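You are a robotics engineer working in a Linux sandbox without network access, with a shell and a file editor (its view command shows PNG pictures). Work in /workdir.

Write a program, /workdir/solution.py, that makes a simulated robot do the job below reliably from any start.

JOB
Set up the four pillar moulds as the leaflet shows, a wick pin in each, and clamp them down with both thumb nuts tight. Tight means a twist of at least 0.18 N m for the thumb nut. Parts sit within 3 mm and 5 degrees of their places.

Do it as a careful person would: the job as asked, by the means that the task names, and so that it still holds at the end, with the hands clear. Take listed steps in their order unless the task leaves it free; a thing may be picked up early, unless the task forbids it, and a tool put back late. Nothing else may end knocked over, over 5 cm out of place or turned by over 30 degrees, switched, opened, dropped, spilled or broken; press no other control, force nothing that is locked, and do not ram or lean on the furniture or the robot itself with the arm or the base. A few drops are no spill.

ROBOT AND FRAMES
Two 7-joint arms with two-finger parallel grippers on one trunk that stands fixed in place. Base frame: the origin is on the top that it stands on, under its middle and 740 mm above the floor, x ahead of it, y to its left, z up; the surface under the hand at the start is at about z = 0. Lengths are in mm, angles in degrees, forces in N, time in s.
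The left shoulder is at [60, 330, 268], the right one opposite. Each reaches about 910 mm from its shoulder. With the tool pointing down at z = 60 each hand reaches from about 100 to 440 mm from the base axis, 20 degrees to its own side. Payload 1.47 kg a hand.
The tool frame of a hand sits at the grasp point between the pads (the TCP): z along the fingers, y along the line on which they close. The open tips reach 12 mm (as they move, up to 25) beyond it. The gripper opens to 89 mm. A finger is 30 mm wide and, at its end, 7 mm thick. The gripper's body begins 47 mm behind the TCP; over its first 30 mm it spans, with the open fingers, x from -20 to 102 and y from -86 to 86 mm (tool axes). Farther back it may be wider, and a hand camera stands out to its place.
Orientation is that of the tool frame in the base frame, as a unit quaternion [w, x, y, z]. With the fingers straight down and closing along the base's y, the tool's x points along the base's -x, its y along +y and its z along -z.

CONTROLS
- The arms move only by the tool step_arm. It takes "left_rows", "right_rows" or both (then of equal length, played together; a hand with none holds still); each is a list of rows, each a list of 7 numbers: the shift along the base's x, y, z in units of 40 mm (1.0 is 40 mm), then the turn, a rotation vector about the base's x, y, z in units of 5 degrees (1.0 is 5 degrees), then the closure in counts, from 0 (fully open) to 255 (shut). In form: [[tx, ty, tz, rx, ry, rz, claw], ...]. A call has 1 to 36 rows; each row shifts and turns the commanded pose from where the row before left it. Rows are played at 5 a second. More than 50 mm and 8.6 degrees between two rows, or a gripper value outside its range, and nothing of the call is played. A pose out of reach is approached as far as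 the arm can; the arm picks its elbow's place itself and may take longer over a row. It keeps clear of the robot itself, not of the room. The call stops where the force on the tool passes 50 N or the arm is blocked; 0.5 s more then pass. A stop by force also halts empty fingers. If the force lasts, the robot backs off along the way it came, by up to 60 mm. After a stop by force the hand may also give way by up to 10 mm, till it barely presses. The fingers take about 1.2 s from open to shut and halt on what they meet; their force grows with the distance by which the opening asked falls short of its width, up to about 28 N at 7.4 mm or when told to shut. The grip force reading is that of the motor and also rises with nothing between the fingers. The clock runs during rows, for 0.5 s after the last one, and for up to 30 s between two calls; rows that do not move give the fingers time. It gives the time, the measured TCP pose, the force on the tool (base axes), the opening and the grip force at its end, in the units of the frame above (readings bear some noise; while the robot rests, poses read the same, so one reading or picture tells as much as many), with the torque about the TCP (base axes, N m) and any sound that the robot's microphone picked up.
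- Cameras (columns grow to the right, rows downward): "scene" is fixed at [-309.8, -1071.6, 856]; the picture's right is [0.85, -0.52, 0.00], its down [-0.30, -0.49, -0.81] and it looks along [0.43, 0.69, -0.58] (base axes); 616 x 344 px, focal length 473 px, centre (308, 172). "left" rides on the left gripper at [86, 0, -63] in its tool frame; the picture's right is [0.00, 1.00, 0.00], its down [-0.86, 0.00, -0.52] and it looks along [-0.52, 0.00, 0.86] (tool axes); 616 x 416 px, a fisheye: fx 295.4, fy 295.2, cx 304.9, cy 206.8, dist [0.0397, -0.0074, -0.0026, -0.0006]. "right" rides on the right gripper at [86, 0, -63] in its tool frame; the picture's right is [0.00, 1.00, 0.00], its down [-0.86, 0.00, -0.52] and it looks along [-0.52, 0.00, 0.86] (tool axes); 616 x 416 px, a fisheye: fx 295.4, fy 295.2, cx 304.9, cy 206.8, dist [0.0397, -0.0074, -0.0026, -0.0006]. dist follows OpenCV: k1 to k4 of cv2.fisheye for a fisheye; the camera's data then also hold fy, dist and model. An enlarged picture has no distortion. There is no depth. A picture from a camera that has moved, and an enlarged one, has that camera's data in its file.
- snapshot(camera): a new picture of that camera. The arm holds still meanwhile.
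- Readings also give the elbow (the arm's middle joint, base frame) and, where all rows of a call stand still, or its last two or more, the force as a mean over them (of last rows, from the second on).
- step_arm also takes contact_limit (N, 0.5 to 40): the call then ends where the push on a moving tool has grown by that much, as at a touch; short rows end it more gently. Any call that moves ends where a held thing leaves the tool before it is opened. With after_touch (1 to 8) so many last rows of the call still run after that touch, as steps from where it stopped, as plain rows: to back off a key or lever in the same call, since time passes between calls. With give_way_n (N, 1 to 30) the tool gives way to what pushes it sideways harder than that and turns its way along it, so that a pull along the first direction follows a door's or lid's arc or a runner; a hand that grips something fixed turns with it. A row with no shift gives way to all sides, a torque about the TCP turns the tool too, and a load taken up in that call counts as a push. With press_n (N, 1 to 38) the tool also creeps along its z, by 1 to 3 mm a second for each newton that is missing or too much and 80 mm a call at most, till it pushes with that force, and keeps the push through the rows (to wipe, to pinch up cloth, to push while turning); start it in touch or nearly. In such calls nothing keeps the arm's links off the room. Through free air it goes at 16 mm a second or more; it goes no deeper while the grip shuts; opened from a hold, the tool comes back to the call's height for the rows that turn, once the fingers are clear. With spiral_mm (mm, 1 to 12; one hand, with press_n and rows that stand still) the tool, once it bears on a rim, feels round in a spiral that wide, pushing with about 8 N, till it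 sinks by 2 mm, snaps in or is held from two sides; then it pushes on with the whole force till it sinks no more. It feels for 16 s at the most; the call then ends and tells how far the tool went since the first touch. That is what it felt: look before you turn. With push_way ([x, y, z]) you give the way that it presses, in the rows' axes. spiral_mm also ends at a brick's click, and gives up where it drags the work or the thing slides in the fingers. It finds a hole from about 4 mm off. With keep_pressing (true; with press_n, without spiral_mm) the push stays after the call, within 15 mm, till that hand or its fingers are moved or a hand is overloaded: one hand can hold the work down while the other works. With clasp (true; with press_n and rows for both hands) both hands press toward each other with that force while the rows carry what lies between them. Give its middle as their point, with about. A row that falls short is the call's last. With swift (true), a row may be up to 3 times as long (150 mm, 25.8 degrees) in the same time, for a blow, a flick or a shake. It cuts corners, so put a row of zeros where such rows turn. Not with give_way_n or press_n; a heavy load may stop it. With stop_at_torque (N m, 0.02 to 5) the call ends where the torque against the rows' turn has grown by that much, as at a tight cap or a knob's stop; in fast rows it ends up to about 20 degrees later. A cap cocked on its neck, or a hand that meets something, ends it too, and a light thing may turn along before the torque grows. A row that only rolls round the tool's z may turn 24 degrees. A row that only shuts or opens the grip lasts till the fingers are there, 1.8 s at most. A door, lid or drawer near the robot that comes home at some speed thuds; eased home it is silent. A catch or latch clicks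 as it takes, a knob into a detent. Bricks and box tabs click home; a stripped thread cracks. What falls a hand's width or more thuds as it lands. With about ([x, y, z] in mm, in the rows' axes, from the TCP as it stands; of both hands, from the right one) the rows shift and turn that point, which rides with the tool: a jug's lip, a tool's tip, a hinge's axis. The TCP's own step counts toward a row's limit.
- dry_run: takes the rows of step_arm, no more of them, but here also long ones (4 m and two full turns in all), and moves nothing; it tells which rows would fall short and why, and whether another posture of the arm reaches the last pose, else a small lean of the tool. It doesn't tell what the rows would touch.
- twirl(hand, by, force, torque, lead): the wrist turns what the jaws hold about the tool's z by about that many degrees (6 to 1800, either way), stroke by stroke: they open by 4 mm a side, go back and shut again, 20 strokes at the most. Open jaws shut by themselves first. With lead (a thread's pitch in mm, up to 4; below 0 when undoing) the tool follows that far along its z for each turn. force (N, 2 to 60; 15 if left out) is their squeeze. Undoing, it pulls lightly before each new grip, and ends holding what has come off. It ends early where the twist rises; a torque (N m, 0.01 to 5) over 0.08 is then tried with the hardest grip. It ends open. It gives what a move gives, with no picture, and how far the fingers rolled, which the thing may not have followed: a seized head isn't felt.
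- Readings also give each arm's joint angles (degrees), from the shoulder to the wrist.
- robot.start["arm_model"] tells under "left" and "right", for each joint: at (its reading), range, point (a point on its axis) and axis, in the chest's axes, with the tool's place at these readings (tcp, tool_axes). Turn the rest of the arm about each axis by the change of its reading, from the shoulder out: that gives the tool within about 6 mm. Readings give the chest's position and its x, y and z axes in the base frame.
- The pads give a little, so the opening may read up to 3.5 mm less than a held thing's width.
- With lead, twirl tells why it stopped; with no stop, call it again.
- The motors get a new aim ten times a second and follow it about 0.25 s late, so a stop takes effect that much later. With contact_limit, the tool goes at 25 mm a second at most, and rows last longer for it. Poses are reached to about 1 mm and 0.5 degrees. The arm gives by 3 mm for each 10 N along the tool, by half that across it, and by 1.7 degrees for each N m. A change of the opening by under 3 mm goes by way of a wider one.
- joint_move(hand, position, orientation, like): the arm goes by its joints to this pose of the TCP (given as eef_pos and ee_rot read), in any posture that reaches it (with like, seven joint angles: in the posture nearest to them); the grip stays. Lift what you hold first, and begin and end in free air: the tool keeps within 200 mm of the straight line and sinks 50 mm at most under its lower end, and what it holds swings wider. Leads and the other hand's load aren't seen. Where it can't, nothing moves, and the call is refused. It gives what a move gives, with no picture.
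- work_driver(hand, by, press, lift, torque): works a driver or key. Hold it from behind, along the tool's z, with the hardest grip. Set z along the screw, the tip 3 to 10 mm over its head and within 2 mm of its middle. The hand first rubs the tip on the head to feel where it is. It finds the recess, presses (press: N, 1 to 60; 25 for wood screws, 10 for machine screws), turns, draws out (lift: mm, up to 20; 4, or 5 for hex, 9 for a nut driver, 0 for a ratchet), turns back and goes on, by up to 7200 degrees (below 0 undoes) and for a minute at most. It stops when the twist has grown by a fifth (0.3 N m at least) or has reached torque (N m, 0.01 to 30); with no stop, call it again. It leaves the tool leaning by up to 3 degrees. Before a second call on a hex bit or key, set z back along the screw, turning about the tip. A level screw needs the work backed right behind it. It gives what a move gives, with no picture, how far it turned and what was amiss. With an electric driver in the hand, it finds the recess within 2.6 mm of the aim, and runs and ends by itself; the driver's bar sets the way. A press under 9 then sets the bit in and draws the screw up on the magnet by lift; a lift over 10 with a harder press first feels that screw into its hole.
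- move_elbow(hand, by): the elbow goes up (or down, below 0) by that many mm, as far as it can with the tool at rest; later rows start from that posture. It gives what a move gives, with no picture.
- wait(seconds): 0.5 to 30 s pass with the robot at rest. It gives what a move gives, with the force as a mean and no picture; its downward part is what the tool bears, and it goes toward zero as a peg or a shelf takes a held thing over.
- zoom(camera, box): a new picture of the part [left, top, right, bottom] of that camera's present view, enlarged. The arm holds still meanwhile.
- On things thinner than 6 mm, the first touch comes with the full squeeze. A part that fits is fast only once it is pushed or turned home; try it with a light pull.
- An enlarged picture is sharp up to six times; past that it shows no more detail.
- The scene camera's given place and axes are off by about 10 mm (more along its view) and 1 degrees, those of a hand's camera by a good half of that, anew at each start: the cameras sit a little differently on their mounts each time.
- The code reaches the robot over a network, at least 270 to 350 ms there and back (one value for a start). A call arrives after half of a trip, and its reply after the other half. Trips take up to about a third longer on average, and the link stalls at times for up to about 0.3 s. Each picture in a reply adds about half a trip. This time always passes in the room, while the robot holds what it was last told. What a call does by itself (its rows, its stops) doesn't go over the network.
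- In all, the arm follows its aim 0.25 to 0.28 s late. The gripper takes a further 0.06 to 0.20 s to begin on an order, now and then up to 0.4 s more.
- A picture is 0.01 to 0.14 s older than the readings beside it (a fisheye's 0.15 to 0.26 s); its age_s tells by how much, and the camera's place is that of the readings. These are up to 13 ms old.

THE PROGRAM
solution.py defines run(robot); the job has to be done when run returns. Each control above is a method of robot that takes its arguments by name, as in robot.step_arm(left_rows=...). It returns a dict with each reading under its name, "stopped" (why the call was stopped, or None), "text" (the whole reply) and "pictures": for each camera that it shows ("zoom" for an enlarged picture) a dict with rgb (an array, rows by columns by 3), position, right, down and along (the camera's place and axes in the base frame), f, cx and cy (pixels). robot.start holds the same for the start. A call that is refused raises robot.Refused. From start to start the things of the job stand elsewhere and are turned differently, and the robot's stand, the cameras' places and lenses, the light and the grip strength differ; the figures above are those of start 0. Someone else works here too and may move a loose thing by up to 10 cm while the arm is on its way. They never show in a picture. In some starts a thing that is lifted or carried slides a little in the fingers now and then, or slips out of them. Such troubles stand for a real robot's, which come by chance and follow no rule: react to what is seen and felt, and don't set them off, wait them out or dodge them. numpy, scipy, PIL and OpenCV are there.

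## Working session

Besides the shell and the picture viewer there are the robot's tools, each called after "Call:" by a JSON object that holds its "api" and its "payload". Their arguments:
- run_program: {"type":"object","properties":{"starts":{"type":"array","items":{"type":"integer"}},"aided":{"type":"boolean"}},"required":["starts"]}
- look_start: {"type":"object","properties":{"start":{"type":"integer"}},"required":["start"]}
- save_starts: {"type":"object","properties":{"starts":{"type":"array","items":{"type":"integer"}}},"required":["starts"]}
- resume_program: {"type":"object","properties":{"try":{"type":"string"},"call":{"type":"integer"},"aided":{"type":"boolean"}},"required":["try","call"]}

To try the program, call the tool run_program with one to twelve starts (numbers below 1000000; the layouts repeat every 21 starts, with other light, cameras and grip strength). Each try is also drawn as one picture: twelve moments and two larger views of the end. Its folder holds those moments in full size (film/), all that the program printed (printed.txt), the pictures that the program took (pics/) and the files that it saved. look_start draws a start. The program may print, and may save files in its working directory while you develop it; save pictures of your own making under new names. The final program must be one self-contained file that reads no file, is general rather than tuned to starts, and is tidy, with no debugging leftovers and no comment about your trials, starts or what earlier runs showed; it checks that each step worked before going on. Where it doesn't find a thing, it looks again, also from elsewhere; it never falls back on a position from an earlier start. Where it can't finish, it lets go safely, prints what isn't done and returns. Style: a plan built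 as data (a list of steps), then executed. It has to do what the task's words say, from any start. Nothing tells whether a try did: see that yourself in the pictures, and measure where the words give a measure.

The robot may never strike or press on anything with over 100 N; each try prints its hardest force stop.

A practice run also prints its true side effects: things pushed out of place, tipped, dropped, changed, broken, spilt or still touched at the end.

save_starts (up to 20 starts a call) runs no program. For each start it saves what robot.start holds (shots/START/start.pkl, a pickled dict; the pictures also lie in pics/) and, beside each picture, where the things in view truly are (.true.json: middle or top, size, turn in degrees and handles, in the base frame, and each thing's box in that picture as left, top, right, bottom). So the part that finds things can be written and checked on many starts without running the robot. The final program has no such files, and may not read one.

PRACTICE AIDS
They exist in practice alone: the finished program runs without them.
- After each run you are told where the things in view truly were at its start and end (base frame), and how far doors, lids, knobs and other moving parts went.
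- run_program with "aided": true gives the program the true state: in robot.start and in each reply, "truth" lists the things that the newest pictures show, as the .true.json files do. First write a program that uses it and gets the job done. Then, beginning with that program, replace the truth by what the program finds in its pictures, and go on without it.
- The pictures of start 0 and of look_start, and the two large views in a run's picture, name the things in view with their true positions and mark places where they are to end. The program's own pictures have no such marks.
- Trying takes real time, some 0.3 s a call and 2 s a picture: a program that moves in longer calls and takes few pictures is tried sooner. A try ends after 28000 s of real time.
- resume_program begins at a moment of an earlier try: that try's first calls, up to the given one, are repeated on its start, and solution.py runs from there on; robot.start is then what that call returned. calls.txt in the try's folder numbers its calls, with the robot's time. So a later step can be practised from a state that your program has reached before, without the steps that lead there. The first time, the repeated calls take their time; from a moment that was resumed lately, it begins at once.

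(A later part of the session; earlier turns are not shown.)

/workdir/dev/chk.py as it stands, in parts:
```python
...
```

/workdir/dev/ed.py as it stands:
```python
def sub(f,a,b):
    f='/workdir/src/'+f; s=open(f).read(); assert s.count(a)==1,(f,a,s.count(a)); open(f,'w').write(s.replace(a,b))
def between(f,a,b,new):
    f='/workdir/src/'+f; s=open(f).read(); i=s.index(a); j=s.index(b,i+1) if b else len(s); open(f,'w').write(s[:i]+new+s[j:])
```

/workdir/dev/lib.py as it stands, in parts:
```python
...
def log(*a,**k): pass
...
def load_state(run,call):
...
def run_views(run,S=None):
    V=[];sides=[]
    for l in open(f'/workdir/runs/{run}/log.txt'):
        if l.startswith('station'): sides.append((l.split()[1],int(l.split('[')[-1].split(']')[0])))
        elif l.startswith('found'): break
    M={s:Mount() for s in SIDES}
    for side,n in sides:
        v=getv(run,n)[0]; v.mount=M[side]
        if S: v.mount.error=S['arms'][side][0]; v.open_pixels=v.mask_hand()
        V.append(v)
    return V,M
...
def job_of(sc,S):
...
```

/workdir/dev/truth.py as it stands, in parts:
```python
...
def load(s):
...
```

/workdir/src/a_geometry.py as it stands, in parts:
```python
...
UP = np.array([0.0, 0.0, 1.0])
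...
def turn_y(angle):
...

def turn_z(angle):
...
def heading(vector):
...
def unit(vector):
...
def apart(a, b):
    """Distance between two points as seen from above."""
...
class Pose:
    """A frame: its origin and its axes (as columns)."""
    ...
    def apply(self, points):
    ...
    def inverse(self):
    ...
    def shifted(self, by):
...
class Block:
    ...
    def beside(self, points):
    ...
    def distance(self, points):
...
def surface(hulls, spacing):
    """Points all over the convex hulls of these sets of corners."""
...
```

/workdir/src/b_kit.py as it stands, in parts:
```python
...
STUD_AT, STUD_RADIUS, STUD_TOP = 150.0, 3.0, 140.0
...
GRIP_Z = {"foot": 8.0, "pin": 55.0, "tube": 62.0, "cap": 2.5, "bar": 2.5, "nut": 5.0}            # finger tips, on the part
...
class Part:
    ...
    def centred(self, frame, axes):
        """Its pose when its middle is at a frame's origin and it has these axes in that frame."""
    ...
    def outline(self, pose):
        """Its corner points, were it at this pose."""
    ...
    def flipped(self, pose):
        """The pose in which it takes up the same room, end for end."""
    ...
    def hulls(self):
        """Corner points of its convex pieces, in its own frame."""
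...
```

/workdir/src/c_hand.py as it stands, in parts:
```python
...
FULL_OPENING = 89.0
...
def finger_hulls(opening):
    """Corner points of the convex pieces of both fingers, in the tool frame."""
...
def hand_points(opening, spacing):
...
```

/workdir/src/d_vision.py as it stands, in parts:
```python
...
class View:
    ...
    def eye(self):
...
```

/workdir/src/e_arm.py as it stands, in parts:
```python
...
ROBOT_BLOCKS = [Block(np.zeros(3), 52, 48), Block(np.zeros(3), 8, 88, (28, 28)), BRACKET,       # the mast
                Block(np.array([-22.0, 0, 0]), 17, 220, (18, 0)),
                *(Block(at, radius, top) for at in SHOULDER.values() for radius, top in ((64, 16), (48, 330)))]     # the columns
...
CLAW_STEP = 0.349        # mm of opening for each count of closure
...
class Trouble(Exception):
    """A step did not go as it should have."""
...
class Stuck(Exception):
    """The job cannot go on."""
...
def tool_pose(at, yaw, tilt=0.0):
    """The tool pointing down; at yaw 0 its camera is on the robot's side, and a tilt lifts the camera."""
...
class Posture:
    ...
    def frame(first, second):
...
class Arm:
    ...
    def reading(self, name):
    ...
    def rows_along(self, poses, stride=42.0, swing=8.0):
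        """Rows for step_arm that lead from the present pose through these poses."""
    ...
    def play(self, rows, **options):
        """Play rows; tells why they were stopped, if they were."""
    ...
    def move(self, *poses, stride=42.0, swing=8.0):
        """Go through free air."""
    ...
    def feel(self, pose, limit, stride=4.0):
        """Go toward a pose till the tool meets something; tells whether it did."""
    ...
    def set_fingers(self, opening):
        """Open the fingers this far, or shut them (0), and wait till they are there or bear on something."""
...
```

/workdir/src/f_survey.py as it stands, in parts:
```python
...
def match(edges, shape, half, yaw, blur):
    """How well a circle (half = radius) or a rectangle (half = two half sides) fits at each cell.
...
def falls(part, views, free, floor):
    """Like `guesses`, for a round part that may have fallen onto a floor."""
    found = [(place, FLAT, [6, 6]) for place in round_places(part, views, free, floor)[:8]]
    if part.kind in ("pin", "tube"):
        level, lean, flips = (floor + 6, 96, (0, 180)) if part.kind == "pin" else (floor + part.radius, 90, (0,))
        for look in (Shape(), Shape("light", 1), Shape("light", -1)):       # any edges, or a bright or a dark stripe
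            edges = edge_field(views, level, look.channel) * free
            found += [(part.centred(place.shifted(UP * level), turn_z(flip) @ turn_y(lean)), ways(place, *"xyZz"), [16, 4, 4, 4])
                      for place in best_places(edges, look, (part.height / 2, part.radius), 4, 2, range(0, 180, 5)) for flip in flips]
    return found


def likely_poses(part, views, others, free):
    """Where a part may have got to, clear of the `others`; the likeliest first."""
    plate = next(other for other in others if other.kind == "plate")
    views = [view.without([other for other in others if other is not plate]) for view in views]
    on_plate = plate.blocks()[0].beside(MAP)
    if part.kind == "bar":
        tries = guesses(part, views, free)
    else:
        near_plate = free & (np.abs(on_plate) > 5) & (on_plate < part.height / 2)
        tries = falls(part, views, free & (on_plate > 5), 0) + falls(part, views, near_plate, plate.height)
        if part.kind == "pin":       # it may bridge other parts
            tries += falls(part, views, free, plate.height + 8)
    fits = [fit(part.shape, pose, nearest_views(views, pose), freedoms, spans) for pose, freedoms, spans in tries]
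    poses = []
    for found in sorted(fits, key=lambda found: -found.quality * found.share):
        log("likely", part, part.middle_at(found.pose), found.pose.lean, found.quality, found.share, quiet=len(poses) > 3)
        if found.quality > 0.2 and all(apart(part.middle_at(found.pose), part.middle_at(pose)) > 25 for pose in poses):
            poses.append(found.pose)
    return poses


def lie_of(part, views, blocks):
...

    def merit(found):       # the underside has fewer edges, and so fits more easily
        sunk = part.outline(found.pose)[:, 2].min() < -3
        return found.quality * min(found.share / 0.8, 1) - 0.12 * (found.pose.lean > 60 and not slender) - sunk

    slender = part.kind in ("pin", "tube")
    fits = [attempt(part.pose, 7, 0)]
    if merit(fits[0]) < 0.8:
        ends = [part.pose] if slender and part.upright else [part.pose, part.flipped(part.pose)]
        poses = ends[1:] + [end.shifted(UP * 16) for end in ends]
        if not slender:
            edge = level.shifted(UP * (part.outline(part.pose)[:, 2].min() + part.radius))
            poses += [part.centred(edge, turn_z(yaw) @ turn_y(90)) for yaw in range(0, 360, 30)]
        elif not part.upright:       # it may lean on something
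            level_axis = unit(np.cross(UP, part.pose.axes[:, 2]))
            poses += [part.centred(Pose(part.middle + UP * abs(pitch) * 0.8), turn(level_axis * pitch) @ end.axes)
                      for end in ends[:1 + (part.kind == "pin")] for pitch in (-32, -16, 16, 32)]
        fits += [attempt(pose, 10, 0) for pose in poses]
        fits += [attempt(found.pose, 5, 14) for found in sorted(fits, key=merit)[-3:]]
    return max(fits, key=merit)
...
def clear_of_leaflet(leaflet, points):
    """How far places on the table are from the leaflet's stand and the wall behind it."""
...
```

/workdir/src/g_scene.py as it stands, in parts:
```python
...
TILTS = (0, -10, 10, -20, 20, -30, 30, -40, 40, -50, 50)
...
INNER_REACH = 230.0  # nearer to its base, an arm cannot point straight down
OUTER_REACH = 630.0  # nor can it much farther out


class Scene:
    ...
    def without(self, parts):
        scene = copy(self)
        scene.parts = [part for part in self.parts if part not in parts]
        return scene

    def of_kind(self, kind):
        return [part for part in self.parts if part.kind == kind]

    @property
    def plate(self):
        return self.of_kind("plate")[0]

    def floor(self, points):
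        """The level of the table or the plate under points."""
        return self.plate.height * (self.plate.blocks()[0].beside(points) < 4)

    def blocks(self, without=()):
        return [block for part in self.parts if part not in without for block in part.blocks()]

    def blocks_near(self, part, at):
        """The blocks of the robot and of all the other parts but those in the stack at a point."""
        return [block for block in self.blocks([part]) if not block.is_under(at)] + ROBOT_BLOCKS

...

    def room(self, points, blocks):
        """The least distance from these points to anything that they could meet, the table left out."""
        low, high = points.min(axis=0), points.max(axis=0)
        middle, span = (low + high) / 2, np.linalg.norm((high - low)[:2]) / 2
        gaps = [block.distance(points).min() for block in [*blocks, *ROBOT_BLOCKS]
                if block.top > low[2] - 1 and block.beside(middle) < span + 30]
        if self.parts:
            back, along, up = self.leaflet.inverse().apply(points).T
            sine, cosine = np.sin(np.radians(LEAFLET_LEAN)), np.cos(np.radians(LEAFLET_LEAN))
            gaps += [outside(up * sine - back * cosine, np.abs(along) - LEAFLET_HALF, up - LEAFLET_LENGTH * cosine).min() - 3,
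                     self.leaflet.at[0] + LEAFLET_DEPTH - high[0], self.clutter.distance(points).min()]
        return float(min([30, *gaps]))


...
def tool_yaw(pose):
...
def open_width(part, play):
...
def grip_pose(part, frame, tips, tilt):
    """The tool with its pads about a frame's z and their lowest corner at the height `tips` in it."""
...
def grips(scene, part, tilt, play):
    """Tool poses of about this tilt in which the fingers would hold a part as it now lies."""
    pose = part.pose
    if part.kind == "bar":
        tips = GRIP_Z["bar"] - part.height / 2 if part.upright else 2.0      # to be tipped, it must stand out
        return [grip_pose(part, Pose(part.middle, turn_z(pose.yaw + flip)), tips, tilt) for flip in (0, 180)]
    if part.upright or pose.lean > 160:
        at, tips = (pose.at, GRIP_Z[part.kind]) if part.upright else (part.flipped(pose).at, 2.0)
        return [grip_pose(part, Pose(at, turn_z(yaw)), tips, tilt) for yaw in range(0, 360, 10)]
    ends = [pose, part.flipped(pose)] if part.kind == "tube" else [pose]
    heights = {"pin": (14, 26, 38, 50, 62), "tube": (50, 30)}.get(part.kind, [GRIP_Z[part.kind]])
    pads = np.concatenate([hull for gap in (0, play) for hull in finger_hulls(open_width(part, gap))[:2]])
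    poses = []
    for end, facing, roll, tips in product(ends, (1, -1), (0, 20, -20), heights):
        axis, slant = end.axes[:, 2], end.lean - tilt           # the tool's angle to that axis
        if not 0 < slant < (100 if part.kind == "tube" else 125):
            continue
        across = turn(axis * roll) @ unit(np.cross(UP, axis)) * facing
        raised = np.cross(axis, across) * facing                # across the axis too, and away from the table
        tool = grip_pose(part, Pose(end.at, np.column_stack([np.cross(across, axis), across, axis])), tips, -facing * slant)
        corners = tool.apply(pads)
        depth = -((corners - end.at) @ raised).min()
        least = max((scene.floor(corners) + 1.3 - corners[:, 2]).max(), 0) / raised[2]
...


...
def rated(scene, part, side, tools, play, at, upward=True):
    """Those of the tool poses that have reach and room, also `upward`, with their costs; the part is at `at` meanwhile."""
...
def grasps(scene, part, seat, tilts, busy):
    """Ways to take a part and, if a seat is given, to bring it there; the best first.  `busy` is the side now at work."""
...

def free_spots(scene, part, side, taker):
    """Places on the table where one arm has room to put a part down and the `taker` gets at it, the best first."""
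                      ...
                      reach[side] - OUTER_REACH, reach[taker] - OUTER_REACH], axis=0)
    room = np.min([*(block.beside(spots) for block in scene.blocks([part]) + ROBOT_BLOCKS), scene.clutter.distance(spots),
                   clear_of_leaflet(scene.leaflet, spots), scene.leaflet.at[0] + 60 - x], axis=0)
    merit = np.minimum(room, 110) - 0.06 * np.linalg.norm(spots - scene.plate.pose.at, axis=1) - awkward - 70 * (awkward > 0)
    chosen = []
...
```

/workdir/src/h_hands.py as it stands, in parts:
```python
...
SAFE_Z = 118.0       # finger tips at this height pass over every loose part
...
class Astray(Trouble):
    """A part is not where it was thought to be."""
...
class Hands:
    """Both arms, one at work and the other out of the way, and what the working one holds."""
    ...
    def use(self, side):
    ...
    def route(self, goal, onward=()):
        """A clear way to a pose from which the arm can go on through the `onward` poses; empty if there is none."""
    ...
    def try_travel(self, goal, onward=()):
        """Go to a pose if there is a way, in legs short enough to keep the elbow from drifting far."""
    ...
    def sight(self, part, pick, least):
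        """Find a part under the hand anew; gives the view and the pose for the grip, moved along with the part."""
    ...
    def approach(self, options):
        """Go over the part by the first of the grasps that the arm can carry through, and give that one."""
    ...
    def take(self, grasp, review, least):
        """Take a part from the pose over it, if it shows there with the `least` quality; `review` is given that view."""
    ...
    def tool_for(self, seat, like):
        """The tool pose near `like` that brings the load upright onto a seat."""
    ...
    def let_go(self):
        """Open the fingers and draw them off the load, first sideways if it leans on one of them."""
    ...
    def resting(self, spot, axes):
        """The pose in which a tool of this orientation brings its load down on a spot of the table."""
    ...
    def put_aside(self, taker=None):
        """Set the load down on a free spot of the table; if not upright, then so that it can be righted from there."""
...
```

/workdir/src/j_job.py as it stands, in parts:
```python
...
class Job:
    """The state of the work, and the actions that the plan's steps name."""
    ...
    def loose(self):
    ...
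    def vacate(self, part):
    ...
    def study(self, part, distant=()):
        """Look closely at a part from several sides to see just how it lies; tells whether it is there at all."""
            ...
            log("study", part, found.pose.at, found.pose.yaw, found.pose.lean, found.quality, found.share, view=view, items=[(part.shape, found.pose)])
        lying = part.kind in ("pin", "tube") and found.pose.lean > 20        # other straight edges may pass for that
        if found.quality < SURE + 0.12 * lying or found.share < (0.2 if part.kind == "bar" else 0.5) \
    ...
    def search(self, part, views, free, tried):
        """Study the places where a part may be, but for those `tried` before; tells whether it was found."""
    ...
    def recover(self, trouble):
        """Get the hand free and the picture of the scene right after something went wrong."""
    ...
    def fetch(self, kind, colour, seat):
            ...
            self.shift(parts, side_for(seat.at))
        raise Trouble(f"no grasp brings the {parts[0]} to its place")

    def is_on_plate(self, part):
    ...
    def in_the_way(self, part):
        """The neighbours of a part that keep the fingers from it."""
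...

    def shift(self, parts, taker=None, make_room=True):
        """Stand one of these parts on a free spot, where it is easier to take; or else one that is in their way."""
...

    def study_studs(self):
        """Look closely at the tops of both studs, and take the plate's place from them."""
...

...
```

```bash
cd /workdir && cat > dev/cover.py <<'EOF'
"""which fallen poses have no grasp?  python3 dev/cover.py CASE N seed"""
from lib import *
case,N,seed=sys.argv[1],int(sys.argv[2]),int(sys.argv[3]); R=np.random.default_rng(seed)
runs=[r[14:] for r in sorted(glob.glob('/workdir/runs/03[34]_*'))]
def steps(run):
    out=[]
    for l in open(f'/workdir/runs/{run}/log.txt'):
        m=re.match(r'STEP (?:set in|screw on) the (\w+)(?: of the (\w+))?.* call (\d+)',l)
        if m: out.append((m[1],m[2],int(m[3])))
    return out
def clear(sc,part):
    pts=part.pose.apply(surface(part.hulls(),3))
    return min(b.distance(pts).min() for b in sc.blocks([part])+ROBOT_BLOCKS)>-0.7 and pts[:,2].min()>-0.7 and sc.clutter.distance(pts).min()>0
def drop(sc,part,frame,axes,step=.5):
    pts=surface(part.hulls(),2)
    for z in np.arange(0,150,step):
        pose=part.centred(frame.shifted(UP*z),axes); P=pose.apply(pts)
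        if P[:,2].min()>-0.3 and min(b.distance(P).min() for b in sc.blocks([part]))>-0.3: return pose
def edge_frame(sc):
    # x points away from the plate
    if R.random()<.85: return sc.plate.pose@Pose(0*UP,turn_z(R.choice([90,-90])))@Pose([45,R.uniform(-150,150),0])
    return sc.plate.pose@Pose(0*UP,turn_z(R.choice([0,180])))@Pose([165,R.uniform(-30,30),0])
kinds=dict(lean=('foot','cap','cap','nut'),beside=('foot','cap','cap','nut'),wheel=('foot','cap','nut'),pinlean=('pin',),pinby=('pin',),tubeby=('tube',),tubelean=('tube',),on=('foot','nut','pin','tube','cap'))[case]
n=bad=0;t0=time.time()
while n<N:
    run=R.choice(runs); kind=R.choice(kinds); st=[s for s in steps(run) if s[0]==kind]
    if not st: continue
    _,colour,call=st[R.integers(len(st))]; sc,S=load_state(run,call); job=job_of(sc,S)
    part=[p for p in job.loose() if p.kind==kind and p.colour in (None,colour)]
    if not part: continue
    part=part[0]; E=edge_frame(sc); r,h=part.radius,part.height; flip=turn_y(180) if R.random()<.5 else np.eye(3)
    if case=='lean':
        s=R.uniform(r+4,2*r-1)      # from the low rim to the plate's edge
        a=np.degrees(np.arcsin(min(16/s,1)))
        if a>55: continue
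        low=np.array([s*np.cos(np.radians(a)),0,0]); ax=turn_y(a)
        part.pose=part.centred(E@Pose(low+ax@[-r,0,h/2]),ax@flip)
    elif case=='beside': part.pose=part.centred(E@Pose([r+R.uniform(0,15),0,h/2]),flip)
    elif case=='wheel':
        yaw=R.uniform(0,360); part.pose=part.centred(E@Pose([R.uniform(5,45),0,r]),turn_z(yaw)@turn_y(90))
    elif case in('pinby','tubeby'):
        part.pose=part.centred(E@Pose([R.uniform(3,55),0,6 if kind=='pin' else r]),turn_z(R.uniform(0,360))@turn_y(96 if kind=='pin' else 90))
    elif case in('pinlean','tubelean'):
        yaw=R.uniform(-80,80); a=R.uniform(10,30); ax=turn_z(yaw)@turn_y(a)@turn_y(90)@flip
        F=E@Pose([R.uniform(0,45),0,0]); part.pose=drop(sc,part,F,ax)
        if part.pose is None or part.pose.apply(surface(part.hulls(),3))[:,2].min()>1: continue
        if sc.plate.blocks()[0].distance(part.pose.apply(surface(part.hulls(),2))).min()>1.5: continue
    elif case=='on':
        F=sc.plate.pose@Pose([R.uniform(-160,160),R.uniform(-42,42),0]); ax=turn_z(R.uniform(0,360))@(turn_y(96) if kind=='pin' else turn_y(90) if kind=='tube' else flip)
        part.pose=drop(sc,part,F,ax)
        if part.pose is None or part.outline(part.pose)[:,2].min()>17: continue
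    if not clear(sc,part): continue
    n+=1; G=grasps(sc,part,None,TILTS,S['side'] or 'left'); way=[] if G else job.in_the_way(part)
    if not G or G[0].cost>240:
        loc=sc.plate.pose.inverse().apply(part.middle)
        print(case,run,call,part,'at',loc.round(),'lean %.0f'%part.pose.lean,'cost',G and round(G[0].cost),'way',[str(p) for p in way],flush=True)
    if not G and not way:
        bad+=1; pickle.dump((run,call,sc.parts.index(part),part.pose.at,part.pose.axes),open(f'/tmp/bad_{case}_{seed}_{n}.pkl','wb'))
print('==',case,'no grasp',bad,'of',n,'in %.0f s'%(time.time()-t0))
EOF
cd dev && (for c in lean wheel pinlean tubelean; do timeout 130 python3 cover.py $c 24 1; done > /tmp/c1.txt 2>&1 &) ; for c in beside pinby tubeby on; do timeout 130 python3 cover.py $c 24 1; done > /tmp/c2.txt 2>&1; sleep 5; cat /tmp/c1.txt /tmp/c2.txt
```

```text
lean 033_start180 530 green cap at [135. -59.  17.] lean 152 cost [] way []
lean 034_start188 628 green cap at [-14. -58.  17.] lean 152 cost [] way []
lean 034_start186 607 nut at [-67. -61.  15.] lean 145 cost [] way []
lean 033_start147 156 green foot at [ 86. -66.  18.] lean 157 cost [] way []
lean 033_start180 166 green foot at [139. -61.  19.] lean 153 cost [] way []
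lean 034_start189 796 nut at [101.  56.  16.] lean 132 cost [] way []
lean 033_start14 472 green cap at [148.  59.  17.] lean 152 cost [] way []
lean 034_start187 643 nut at [128.  59.  16.] lean 142 cost [] way []
lean 033_start174 464 yellow cap at [-40. -59.  17.] lean 155 cost [] way []
lean 034_start192 489 yellow cap at [ -3. -54.  19.] lean 151 cost [] way []
== lean no grasp 10 of 24 in 39 s
wheel 034_start190 665 nut at [ 29. -70.  15.] lean 90 cost [] way []
wheel 033_start178 640 nut at [42. 60. 15.] lean 90 cost [] way []
wheel 034_start192 686 nut at [-18.  66.  15.] lean 90 cost [] way []
== wheel no grasp 3 of 24 in 28 s
beside 034_start189 796 nut at [101.  64.   8.] lean 180 cost 275 way []
tubeby 034_start189 514 blue tube at [-75.  64.  15.] lean 90 cost [] way []
tubeby 033_start176 405 blue tube at [118. -99.  15.] lean 90 cost [] way []
== tubeby no grasp 2 of 24 in 123 s
on 033_start172 236 pin at [74.  9. 22.] lean 96 cost [] way ['green foot']
on 033_start178 640 nut at [71. 26. 24.] lean 0 cost [] way []
```

```bash
cd /workdir && python3 - <<'EOF'
exec(open('dev/ed.py').read())
sub('g_scene.py','''    if part.upright or pose.lean > 160:
        at, tips = (pose.at, GRIP_Z[part.kind]) if part.upright else (part.flipped(pose).at, 2.0)
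        return [grip_pose(part, Pose(at, turn_z(yaw)), tips, tilt) for yaw in range(0, 360, 10)]
    ends = [pose, part.flipped(pose)] if part.kind == "tube" else [pose]
''','''    base, tips = (pose, GRIP_Z[part.kind]) if pose.lean < 90 else (part.flipped(pose), 2.0)
    if base.lean < 20:
        return [grip_pose(part, Pose(base.at, turn_z(yaw)), tips, tilt) for yaw in range(0, 360, 10)]
    poses = []
    if base.lean < 55 and not part.slender:      # it is propped on an edge
        slope = turn_z(heading(base.axes[:, 2])) @ turn_y(base.lean)
        poses = [grip_pose(part, Pose(base.at, slope @ turn_z(yaw)), tips, tilt) for yaw in (0, 180)]
    ends = [pose, part.flipped(pose)] if part.kind == "tube" else [pose]
''')
sub('g_scene.py','''finger_hulls(open_width(part, gap))[:2]])
    poses = []
''','''finger_hulls(open_width(part, gap))[:2]])
''')
sub('b_kit.py','''    @property
    def upright(self):
''','''    @property
    def slender(self):
        return self.kind in ("pin", "tube")

    @property
    def upright(self):
''')
sub('f_survey.py','''    if part.kind in ("pin", "tube"):
        level, lean''','''    if part.slender:
        level, lean''')
sub('f_survey.py','''(found.pose.lean > 60 and not slender) - sunk

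    slender = part.kind in ("pin", "tube")
''','''(found.pose.lean > 60 and not part.slender) - sunk

''')
sub('f_survey.py','if slender and part.upright else','if part.slender and part.upright else')
sub('f_survey.py','        if not slender:\n','        if not part.slender:\n')
sub('j_job.py','lying = part.kind in ("pin", "tube") and found','lying = part.slender and found')
EOF
cd dev; (timeout 200 python3 cover.py lean 40 1 > /tmp/c1.txt 2>&1 &); timeout 200 python3 cover.py lean 40 2; sleep 3; cat /tmp/c1.txt
```

```text
lean 034_start192 551 blue cap at [ 58. -54.  18.] lean 141 cost 263 way []
lean 033_start177 489 yellow cap at [33. 62. 17.] lean 157 cost 246 way []
lean 034_start184 208 blue foot at [18. 61. 18.] lean 151 cost 282 way []
lean 033_start14 472 green cap at [-181.   26.   16.] lean 154 cost 244 way []
lean 034_start192 465 red cap at [-8. 66. 16.] lean 161 cost 249 way []
lean 034_start190 489 red cap at [-71.  58.  18.] lean 157 cost 278 way []
== lean no grasp 0 of 40 in 124 s
lean 034_start188 628 green cap at [-14. -58.  17.] lean 152 cost 256 way []
lean 034_start186 607 nut at [-67. -61.  15.] lean 145 cost 250 way []
lean 033_start14 472 green cap at [148.  59.  17.] lean 152 cost 249 way []
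lean 034_start187 643 nut at [128.  59.  16.] lean 142 cost 255 way []
lean 033_start174 464 yellow cap at [-40. -59.  17.] lean 155 cost 249 way []
lean 034_start192 489 yellow cap at [ -3. -54.  19.] lean 151 cost 258 way []
lean 033_start171 828 nut at [-104.   59.   16.] lean 141 cost 255 way []
lean 033_start14 497 blue cap at [-57. -64.  15.] lean 155 cost 272 way []
lean 034_start181 512 blue cap at [-122.   56.   17.] lean 146 cost 260 way []
lean 033_start14 472 green cap at [-34. -53.  19.] lean 146 cost 282 way []
== lean no grasp 0 of 40 in 92 s
```

```bash
cd /workdir && python3 - <<'EOF'
exec(open('dev/ed.py').read())
sub('g_scene.py','''OUTER_REACH = 630.0  # nor can it much farther out
''','''OUTER_REACH = 630.0  # nor can it much farther out
DRAG = 28.0          # for so long a way, a part that rolls stays under the finger tips
''')
sub('g_scene.py','''    def room(self, points, blocks):
''','''    def space(self, part, spots):
        """How far spots of the table are from everything but this part."""
        return np.min([*(block.beside(spots) for block in self.blocks([part]) + ROBOT_BLOCKS), self.clutter.distance(spots),
                       clear_of_leaflet(self.leaflet, spots), self.leaflet.at[0] + 60 - spots[:, 0]], axis=0)

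    def room(self, points, blocks):
''')
sub('g_scene.py','''    room = np.min([*(block.beside(spots) for block in scene.blocks([part]) + ROBOT_BLOCKS), scene.clutter.distance(spots),
                   clear_of_leaflet(scene.leaflet, spots), scene.leaflet.at[0] + 60 - x], axis=0)
''','''    room = scene.space(part, spots)
''')
sub('g_scene.py','''def free_spots(''','''def drags(scene, part):
    """Ways to draw a part into the open by the shut finger tips: the side, the tool on the part, and its shift."""
    shifts = np.array([turn_z(yaw) @ [DRAG, 0, 0] for yaw in range(0, 360, 15)])
    shift = shifts[np.argmax(scene.space(part, part.middle * [1, 1, 0] + shifts))]
    axis, pads = part.pose.axes[:, 2], np.vstack(finger_hulls(0)[:2])
    touch = part.middle - shift / 5 + UP / max(2 * abs(axis[2]) / part.height, np.hypot(*axis[:2]) / part.radius)
    tools = []
    for yaw, tilt in product(range(0, 360, 30), TILTS[:-2]):
        tool = tool_pose(touch, heading(shift) + yaw, tilt)
        corners = pads @ tool.axes.T
        tools.append(tool.shifted(-corners[corners[:, 2] < corners[:, 2].min() + 0.1].mean(axis=0)))
    rest, thin = scene.without([part]), Part("pin")       # shut fingers need no more room than those round a pin
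    options = [(cost + 0.5 * (180 - tool.lean) + 10 * abs(tool.axes[:, 1] @ unit(shift)), side, tool)
               for side in SIDES for tool, cost in rated(rest, thin, side, tools, 3, touch)]
    return ((side, tool, shift) for _, side, tool in sorted(options, key=lambda option: option[0])
            if rated(rest, thin, side, [tool.shifted(shift)], 3, touch + shift))


def free_spots(''')
sub('h_hands.py','''    @property
    def load_pose(self):
''','''    def drag(self, part):
        """Draw a part into the open, with the shut finger tips pressed lightly on it; tells whether they got at it."""
        for side, touch, shift in islice(drags(self.scene, part), 8):
            self.use(side)
            arm, tips = self.arm, touch.apply(hand_points(0, 10))[:, 2].min()
            arm.set_fingers(0)
            if self.try_travel(touch.shifted(UP * (max(SAFE_Z, part.top + 10) - tips)), [touch, touch.shifted(shift)]):
                _, touch = self.sight(part, touch, 0.2)
                arm.move(touch.shifted(UP * (part.top + 8 - tips)))
                arm.feel(touch.shifted(UP * max(2 - tips, -15)), 3)
                log("drag", part, side, shift, tool_yaw(touch), 180 - touch.lean, arm.pose.at - touch.at, arm.reading("ft_force"))
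                arm.play(arm.rows_along([arm.pose.shifted(shift)], 2), press_n=4, push_way=[0, 0, -1])
                log("dragged", arm.pose.at - touch.at, arm.reading("ft_force"))
                arm.move(arm.pose.shifted(10 * UP))
                part.pose = part.pose.shifted(shift)
                return True
        return False

    @property
    def load_pose(self):
''')
between('j_job.py','    def shift(self, parts, taker=None, make_room=True):','    def study_studs(','''    def set_aside(self, parts, taker=None):
        """Stand one of these parts on a free spot, where it is easier to take; tells whether the fingers got at one."""
        hands = self.hands
        options = [grasps(self.scene, part, None, TILTS, hands.side) for part in parts]
        for choice in sorted(filter(None, options), key=lambda options: options[0].cost):
            grasp = hands.approach(choice)
            if grasp:
                self.take(grasp)
                self.vacate(grasp.part)
                hands.put_aside(taker)
                if not grasp.part.upright and not self.study(grasp.part):
                    raise Astray(grasp.part)
                return True
        return False

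    def shift(self, parts, taker=None):
        """Set one of these parts aside, or else one that is in their way; failing that, drag one into the open."""
        if not self.set_aside(parts, taker) and not self.set_aside(self.in_the_way(parts[0])):
            dragged = parts[0] in self.vouched and self.hands.drag(parts[0])
            raise Astray(parts[0], "had to be dragged into the open" if dragged else "is out of the fingers' reach")

''')
sub('f_survey.py','''    poses = []
    for found in sorted(fits, key=lambda found: -found.quality * found.share):
''','''    poses = []
    for found in sorted(fits, key=lambda found: apart(found.pose.at, part.middle) / 2000 - found.quality * found.share):
''')
sub('f_survey.py','''clear of the `others`; the likeliest first."""''','''clear of the `others`; the likeliest, by fit and nearness, first."""''')
EOF
cat > dev/dragtest.py <<'EOF'
from lib import *
for f in sorted(glob.glob('/tmp/bad_*.pkl')):
    if 'lean' in f and '_lean_' in f and int(f.split('_')[-1][:-4])>10: continue
    run,call,i,at,axes=pickle.load(open(f,'rb')); sc,S=load_state(run,call); p=sc.parts[i]; p.pose=Pose(at,axes); t=time.time()
    D=list(islice(drags(sc,p),8)); inv=sc.plate.pose.inverse()
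    print(f[5:],p,inv.apply(p.middle).round(),len(D),*([D[0][0],(inv.axes@D[0][2]).round(),inv.apply(D[0][1].at).round(),round(180-D[0][1].lean),round(tool_yaw(D[0][1])-heading(D[0][2]))%360] if D else []),'%.1fs'%(time.time()-t))
    if D:
        p.pose=p.pose.shifted(D[0][2]*(.5 if p.pose.lean>60 and p.pose.lean<120 else 1)); G=grasps(sc,p,None,TILTS,'left'); print('    then',G and round(G[0].cost))
EOF
cd dev && python3 dragtest.py
```

```text
bad_lean_1_1.pkl green cap [135. -59.  17.] 8 left [  1. -28.   0.] [134. -53.  49.] 0 210 1.5s
    then 164
bad_lean_1_3.pkl green cap [-14. -58.  17.] 8 right [  2. -28.   0.] [-14. -53.  49.] 0 180 1.6s
    then 220
bad_lean_1_4.pkl nut [-67. -61.  15.] 8 left [ -1. -28.   0.] [-65. -59.  54.] 40 30 1.5s
    then 179
bad_lean_1_8.pkl green foot [ 86. -66.  18.] 8 right [  2. -28.   0.] [ 86. -60.  53.] 0 0 1.1s
    then 151
bad_on_1_12.pkl nut [71. 26. 24.] 0 1.2s
bad_tubeby_1_6.pkl blue tube [-75.  64.  15.] 8 left [28.  2.  0.] [-83.  59.  58.] 20 240 1.5s
    then []
bad_tubeby_1_9.pkl blue tube [118. -99.  15.] 6 left [-27.  -8.   0.] [125. -98.  58.] 30 150 0.3s
    then []
bad_wheel_1_13.pkl nut [ 29. -70.  15.] 8 left [  3. -28.   0.] [ 27. -54.  56.] 10 180 1.8s
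    then 154
bad_wheel_1_20.pkl nut [42. 60. 15.] 8 left [14. 24.  0.] [39. 60. 57.] 40 30 1.8s
    then 187
bad_wheel_1_22.pkl nut [-18.  66.  15.] 8 right [15. 24.  0.] [-21.  60.  58.] 30 30 1.8s
    then []
```

```bash
cd /workdir && cat > dev/x_stage.py <<'EOF'
import os
RNG=np.random.default_rng(0); STAGE=[]; LATE=[]; FORCE=[]
_travel=Hands.travel
def spill(self,poses,k):
    arm=self.arm; rows=arm.rows_along(poses); k=k%len(rows); rows=[list(r) for r in rows[:k+2]]
    for r in rows[k:]: r[6]=float(max(0,(FULL_OPENING-self.load.width-25)/CLAW_STEP))
    arm.play(rows); arm.play([[0,0,0,0,0,0,rows[-1][6]]]*2); arm.set_fingers(0)
    log("INJECT",self.load,self.load_pose.at,k,len(poses),arm.opening)
    raise Trouble("dropped on purpose")
def _dropping(self,goal):
    if self.load and LATE and LATE[0][0]==self.load.kind and (LATE[0][1] in (None,self.load.colour)):
        poses=self.route(goal)
        if poses: spill(self,poses,LATE.pop(0)[2])
    _travel(self,goal)
Hands.travel=_dropping
_shift=Job.shift
def _forced(self,parts,taker=None):
    if FORCE and FORCE[0] in parts and FORCE[0] in self.vouched:
        part=FORCE.pop(0); log("FORCE",part,part.middle,part.pose.lean,job=self)
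        raise Astray(part,"dragged" if self.hands.drag(part) else "NO DRAG")
    _shift(self,parts,taker)
Job.shift=_forced
def turn_over(job,part,quarters):
    for _ in range(quarters):
        if part.upright or part.pose.axes[2,2]>-.5: part.pose=part.flipped(part.pose)
        job.vouched.append(part); _shift(job,[part])
    if quarters==2: part.pose=part.flipped(part.pose)
    log("TURNED",part,part.pose.lean,job.study(part),part.pose.lean)
def to_edge(job,part):
    hands,sc=job.hands,job.scene
    g=hands.approach(grasps(sc,part,None,(0,),hands.side)); job.take(g); arm=hands.arm; plate=sc.plate.pose; opts=[]
    for d in (part.radius*RNG.uniform(.3,.7),part.radius*.8):
      for s in (-1,1):
        for x in RNG.uniform(-140,140,5):
            spot=plate.apply([x,s*(45+d),0]); base=turn_z(-tool_yaw(arm.pose))@arm.pose.axes
            if sc.without([sc.plate]).of_kind("bar") and min(b.beside(spot) for b in sc.blocks([part,sc.plate]))<part.radius+3: continue
            tools=[hands.resting(spot,turn_z(plate.yaw+y)@base).shifted(UP*18) for y in (90,-90,70,-70,110,-110)]
            opts+=[(c+spot[0]/10+d,t) for t,c in rated(sc,part,arm.side,tools,5,spot)]
      if opts: break
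    for _,t in sorted(opts,key=lambda o:o[0])[:5]:
        if hands.try_travel(t.shifted(UP*65),[t]):
            arm.move(t.shifted(UP*10),stride=20); arm.feel(t,4); hands.let_go(); log("STAGED",part,part.middle); raise Astray(part,"staged")
    log("NOT STAGED"); raise Trouble("not staged")
def stage(job,part,what):
    if 'down' in what: turn_over(job,part,2)
    if 'wheel' in what: turn_over(job,part,1)
    if 'drag' in what: FORCE[:]=[part]
    if 'lean' in what: to_edge(job,part)
    if 'fall' in what:
        seat=job.seat(part.kind,{"nut":STUD_AT}.get(part.kind,part.colour or "red")); drop=_fetch(job,part.kind,part.colour,seat); hands=job.hands
        FORCE[:]=[hands.load]; poses=hands.route(hands.tool_for(seat,drop).shifted(UP*(152-seat.at[2]))); spill(hands,poses,len(poses)//2)
_fetch=Job.fetch
def _staging(self,kind,colour,seat):
    if STAGE and STAGE[0][0]==kind and STAGE[0][1] in (None,colour):
        what=STAGE.pop(0)[2]; stage(self,[p for p in self.loose() if p.kind==kind and p.colour in (None,colour)][0],what)
    return _fetch(self,kind,colour,seat)
Job.fetch=_staging
def bench(job,cases):
    sc=job.scene
    for kind,colour,what in cases:
        part=[p for p in job.loose() if p.kind==kind and p.colour==colour][0]; log("STEP bench",part,what,job=job); trouble=None; todo=True
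        try:
            for n in range(7):
                try:
                    if trouble:
                        part=job.hands.load or part; job.recover(trouble); trouble=None
                    if todo: todo=False; stage(job,part,what)
                    if FORCE and not (part.slender and part.upright): job.shift([part])
                    FORCE.clear(); log("STEP regain",part,part.middle,part.pose.lean,job=job)
                    for _ in range(6):
                        if part.upright and not job.is_on_plate(part): break
                        job.shift([part])
                    log("RESULT ok",part,n); job.vouched.clear(); break
                except Trouble as t:
                    log("TROUBLE",t); trouble=t
            else: raise Stuck("too many")
        except Stuck as t:
            log("RESULT fail",part,t,job=job); return
_work=work
def work(job,plan):
    global RNG
    start=int(os.getcwd().split('start')[-1]); RNG=np.random.default_rng(start)
    mode=MODES.get(start); log("MODE",start,mode)
    if mode and mode[0]=="bench": return bench(job,mode[1])
    if mode: STAGE[:],LATE[:]=mode[1:]
    _work(job,plan)
MODES={
 201:("bench",[("cap","green","down lean"),("tube","blue","fall drag"),("nut",None,"wheel drag")]),
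 202:("bench",[("nut",None,"down lean"),("pin",None,"fall drag"),("cap","blue","wheel drag")]),
 203:("bench",[("foot","yellow","down lean"),("tube","red","fall drag"),("nut",None,"lean drag")]),
 204:("bench",[("nut",None,"wheel drag"),("cap","red","down lean drag"),("tube","green","fall drag")]),
 205:("full",[("cap","green","down lean")],[]),
 206:("full",[("cap","blue","down lean drag")],[]),
 207:("full",[("cap","yellow","lean drag")],[("nut",None,-5)]),
 208:("full",[],[("cap","red",-6),("cap","blue",-5)]),
 209:("full",[],[("tube","green",-6),("nut",None,-4)]),
 210:("full",[],[("pin",None,-6),("cap","green",-4)]),
 211:("full",[],[("foot","green",-5),("tube","blue",-7)]),
 212:("full",[],[("cap","yellow",-7),("nut",None,-6)]),
}
EOF
dev/build.sh dev/dbg.py dev/x_stage.py; python3 dev/chk.py; cat dev/build.sh
```

```text
2705 solution.py
unused: ['run']
#!/bin/bash
# usage: build.sh [extra.py]  -> solution.py = src/*.py (+ extra)
cd /workdir; cat src/*.py $@ > solution.py; python3 -m py_compile solution.py && wc -l solution.py
```

```bash
cd /workdir && python3 - <<'EOF'
s=open('dev/x_stage.py').read()
s=s.replace("start=int(os.getcwd().split('start')[-1]);","m=re.search(r'035_start(\\d+)$',os.getcwd()); start=int(m[1]) if m else 0;")
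open('dev/x_stage.py','w').write(s)
EOF
grep -n "035_start" dev/x_stage.py; dev/build.sh dev/dbg.py dev/x_stage.py; ls runs | tail -2; cp -r src bak/src_035
```

```text
82:    m=re.search(r'035_start(\d+)$',os.getcwd()); start=int(m[1]) if m else 0; RNG=np.random.default_rng(start)
2705 solution.py
034_start191
034_start192
```

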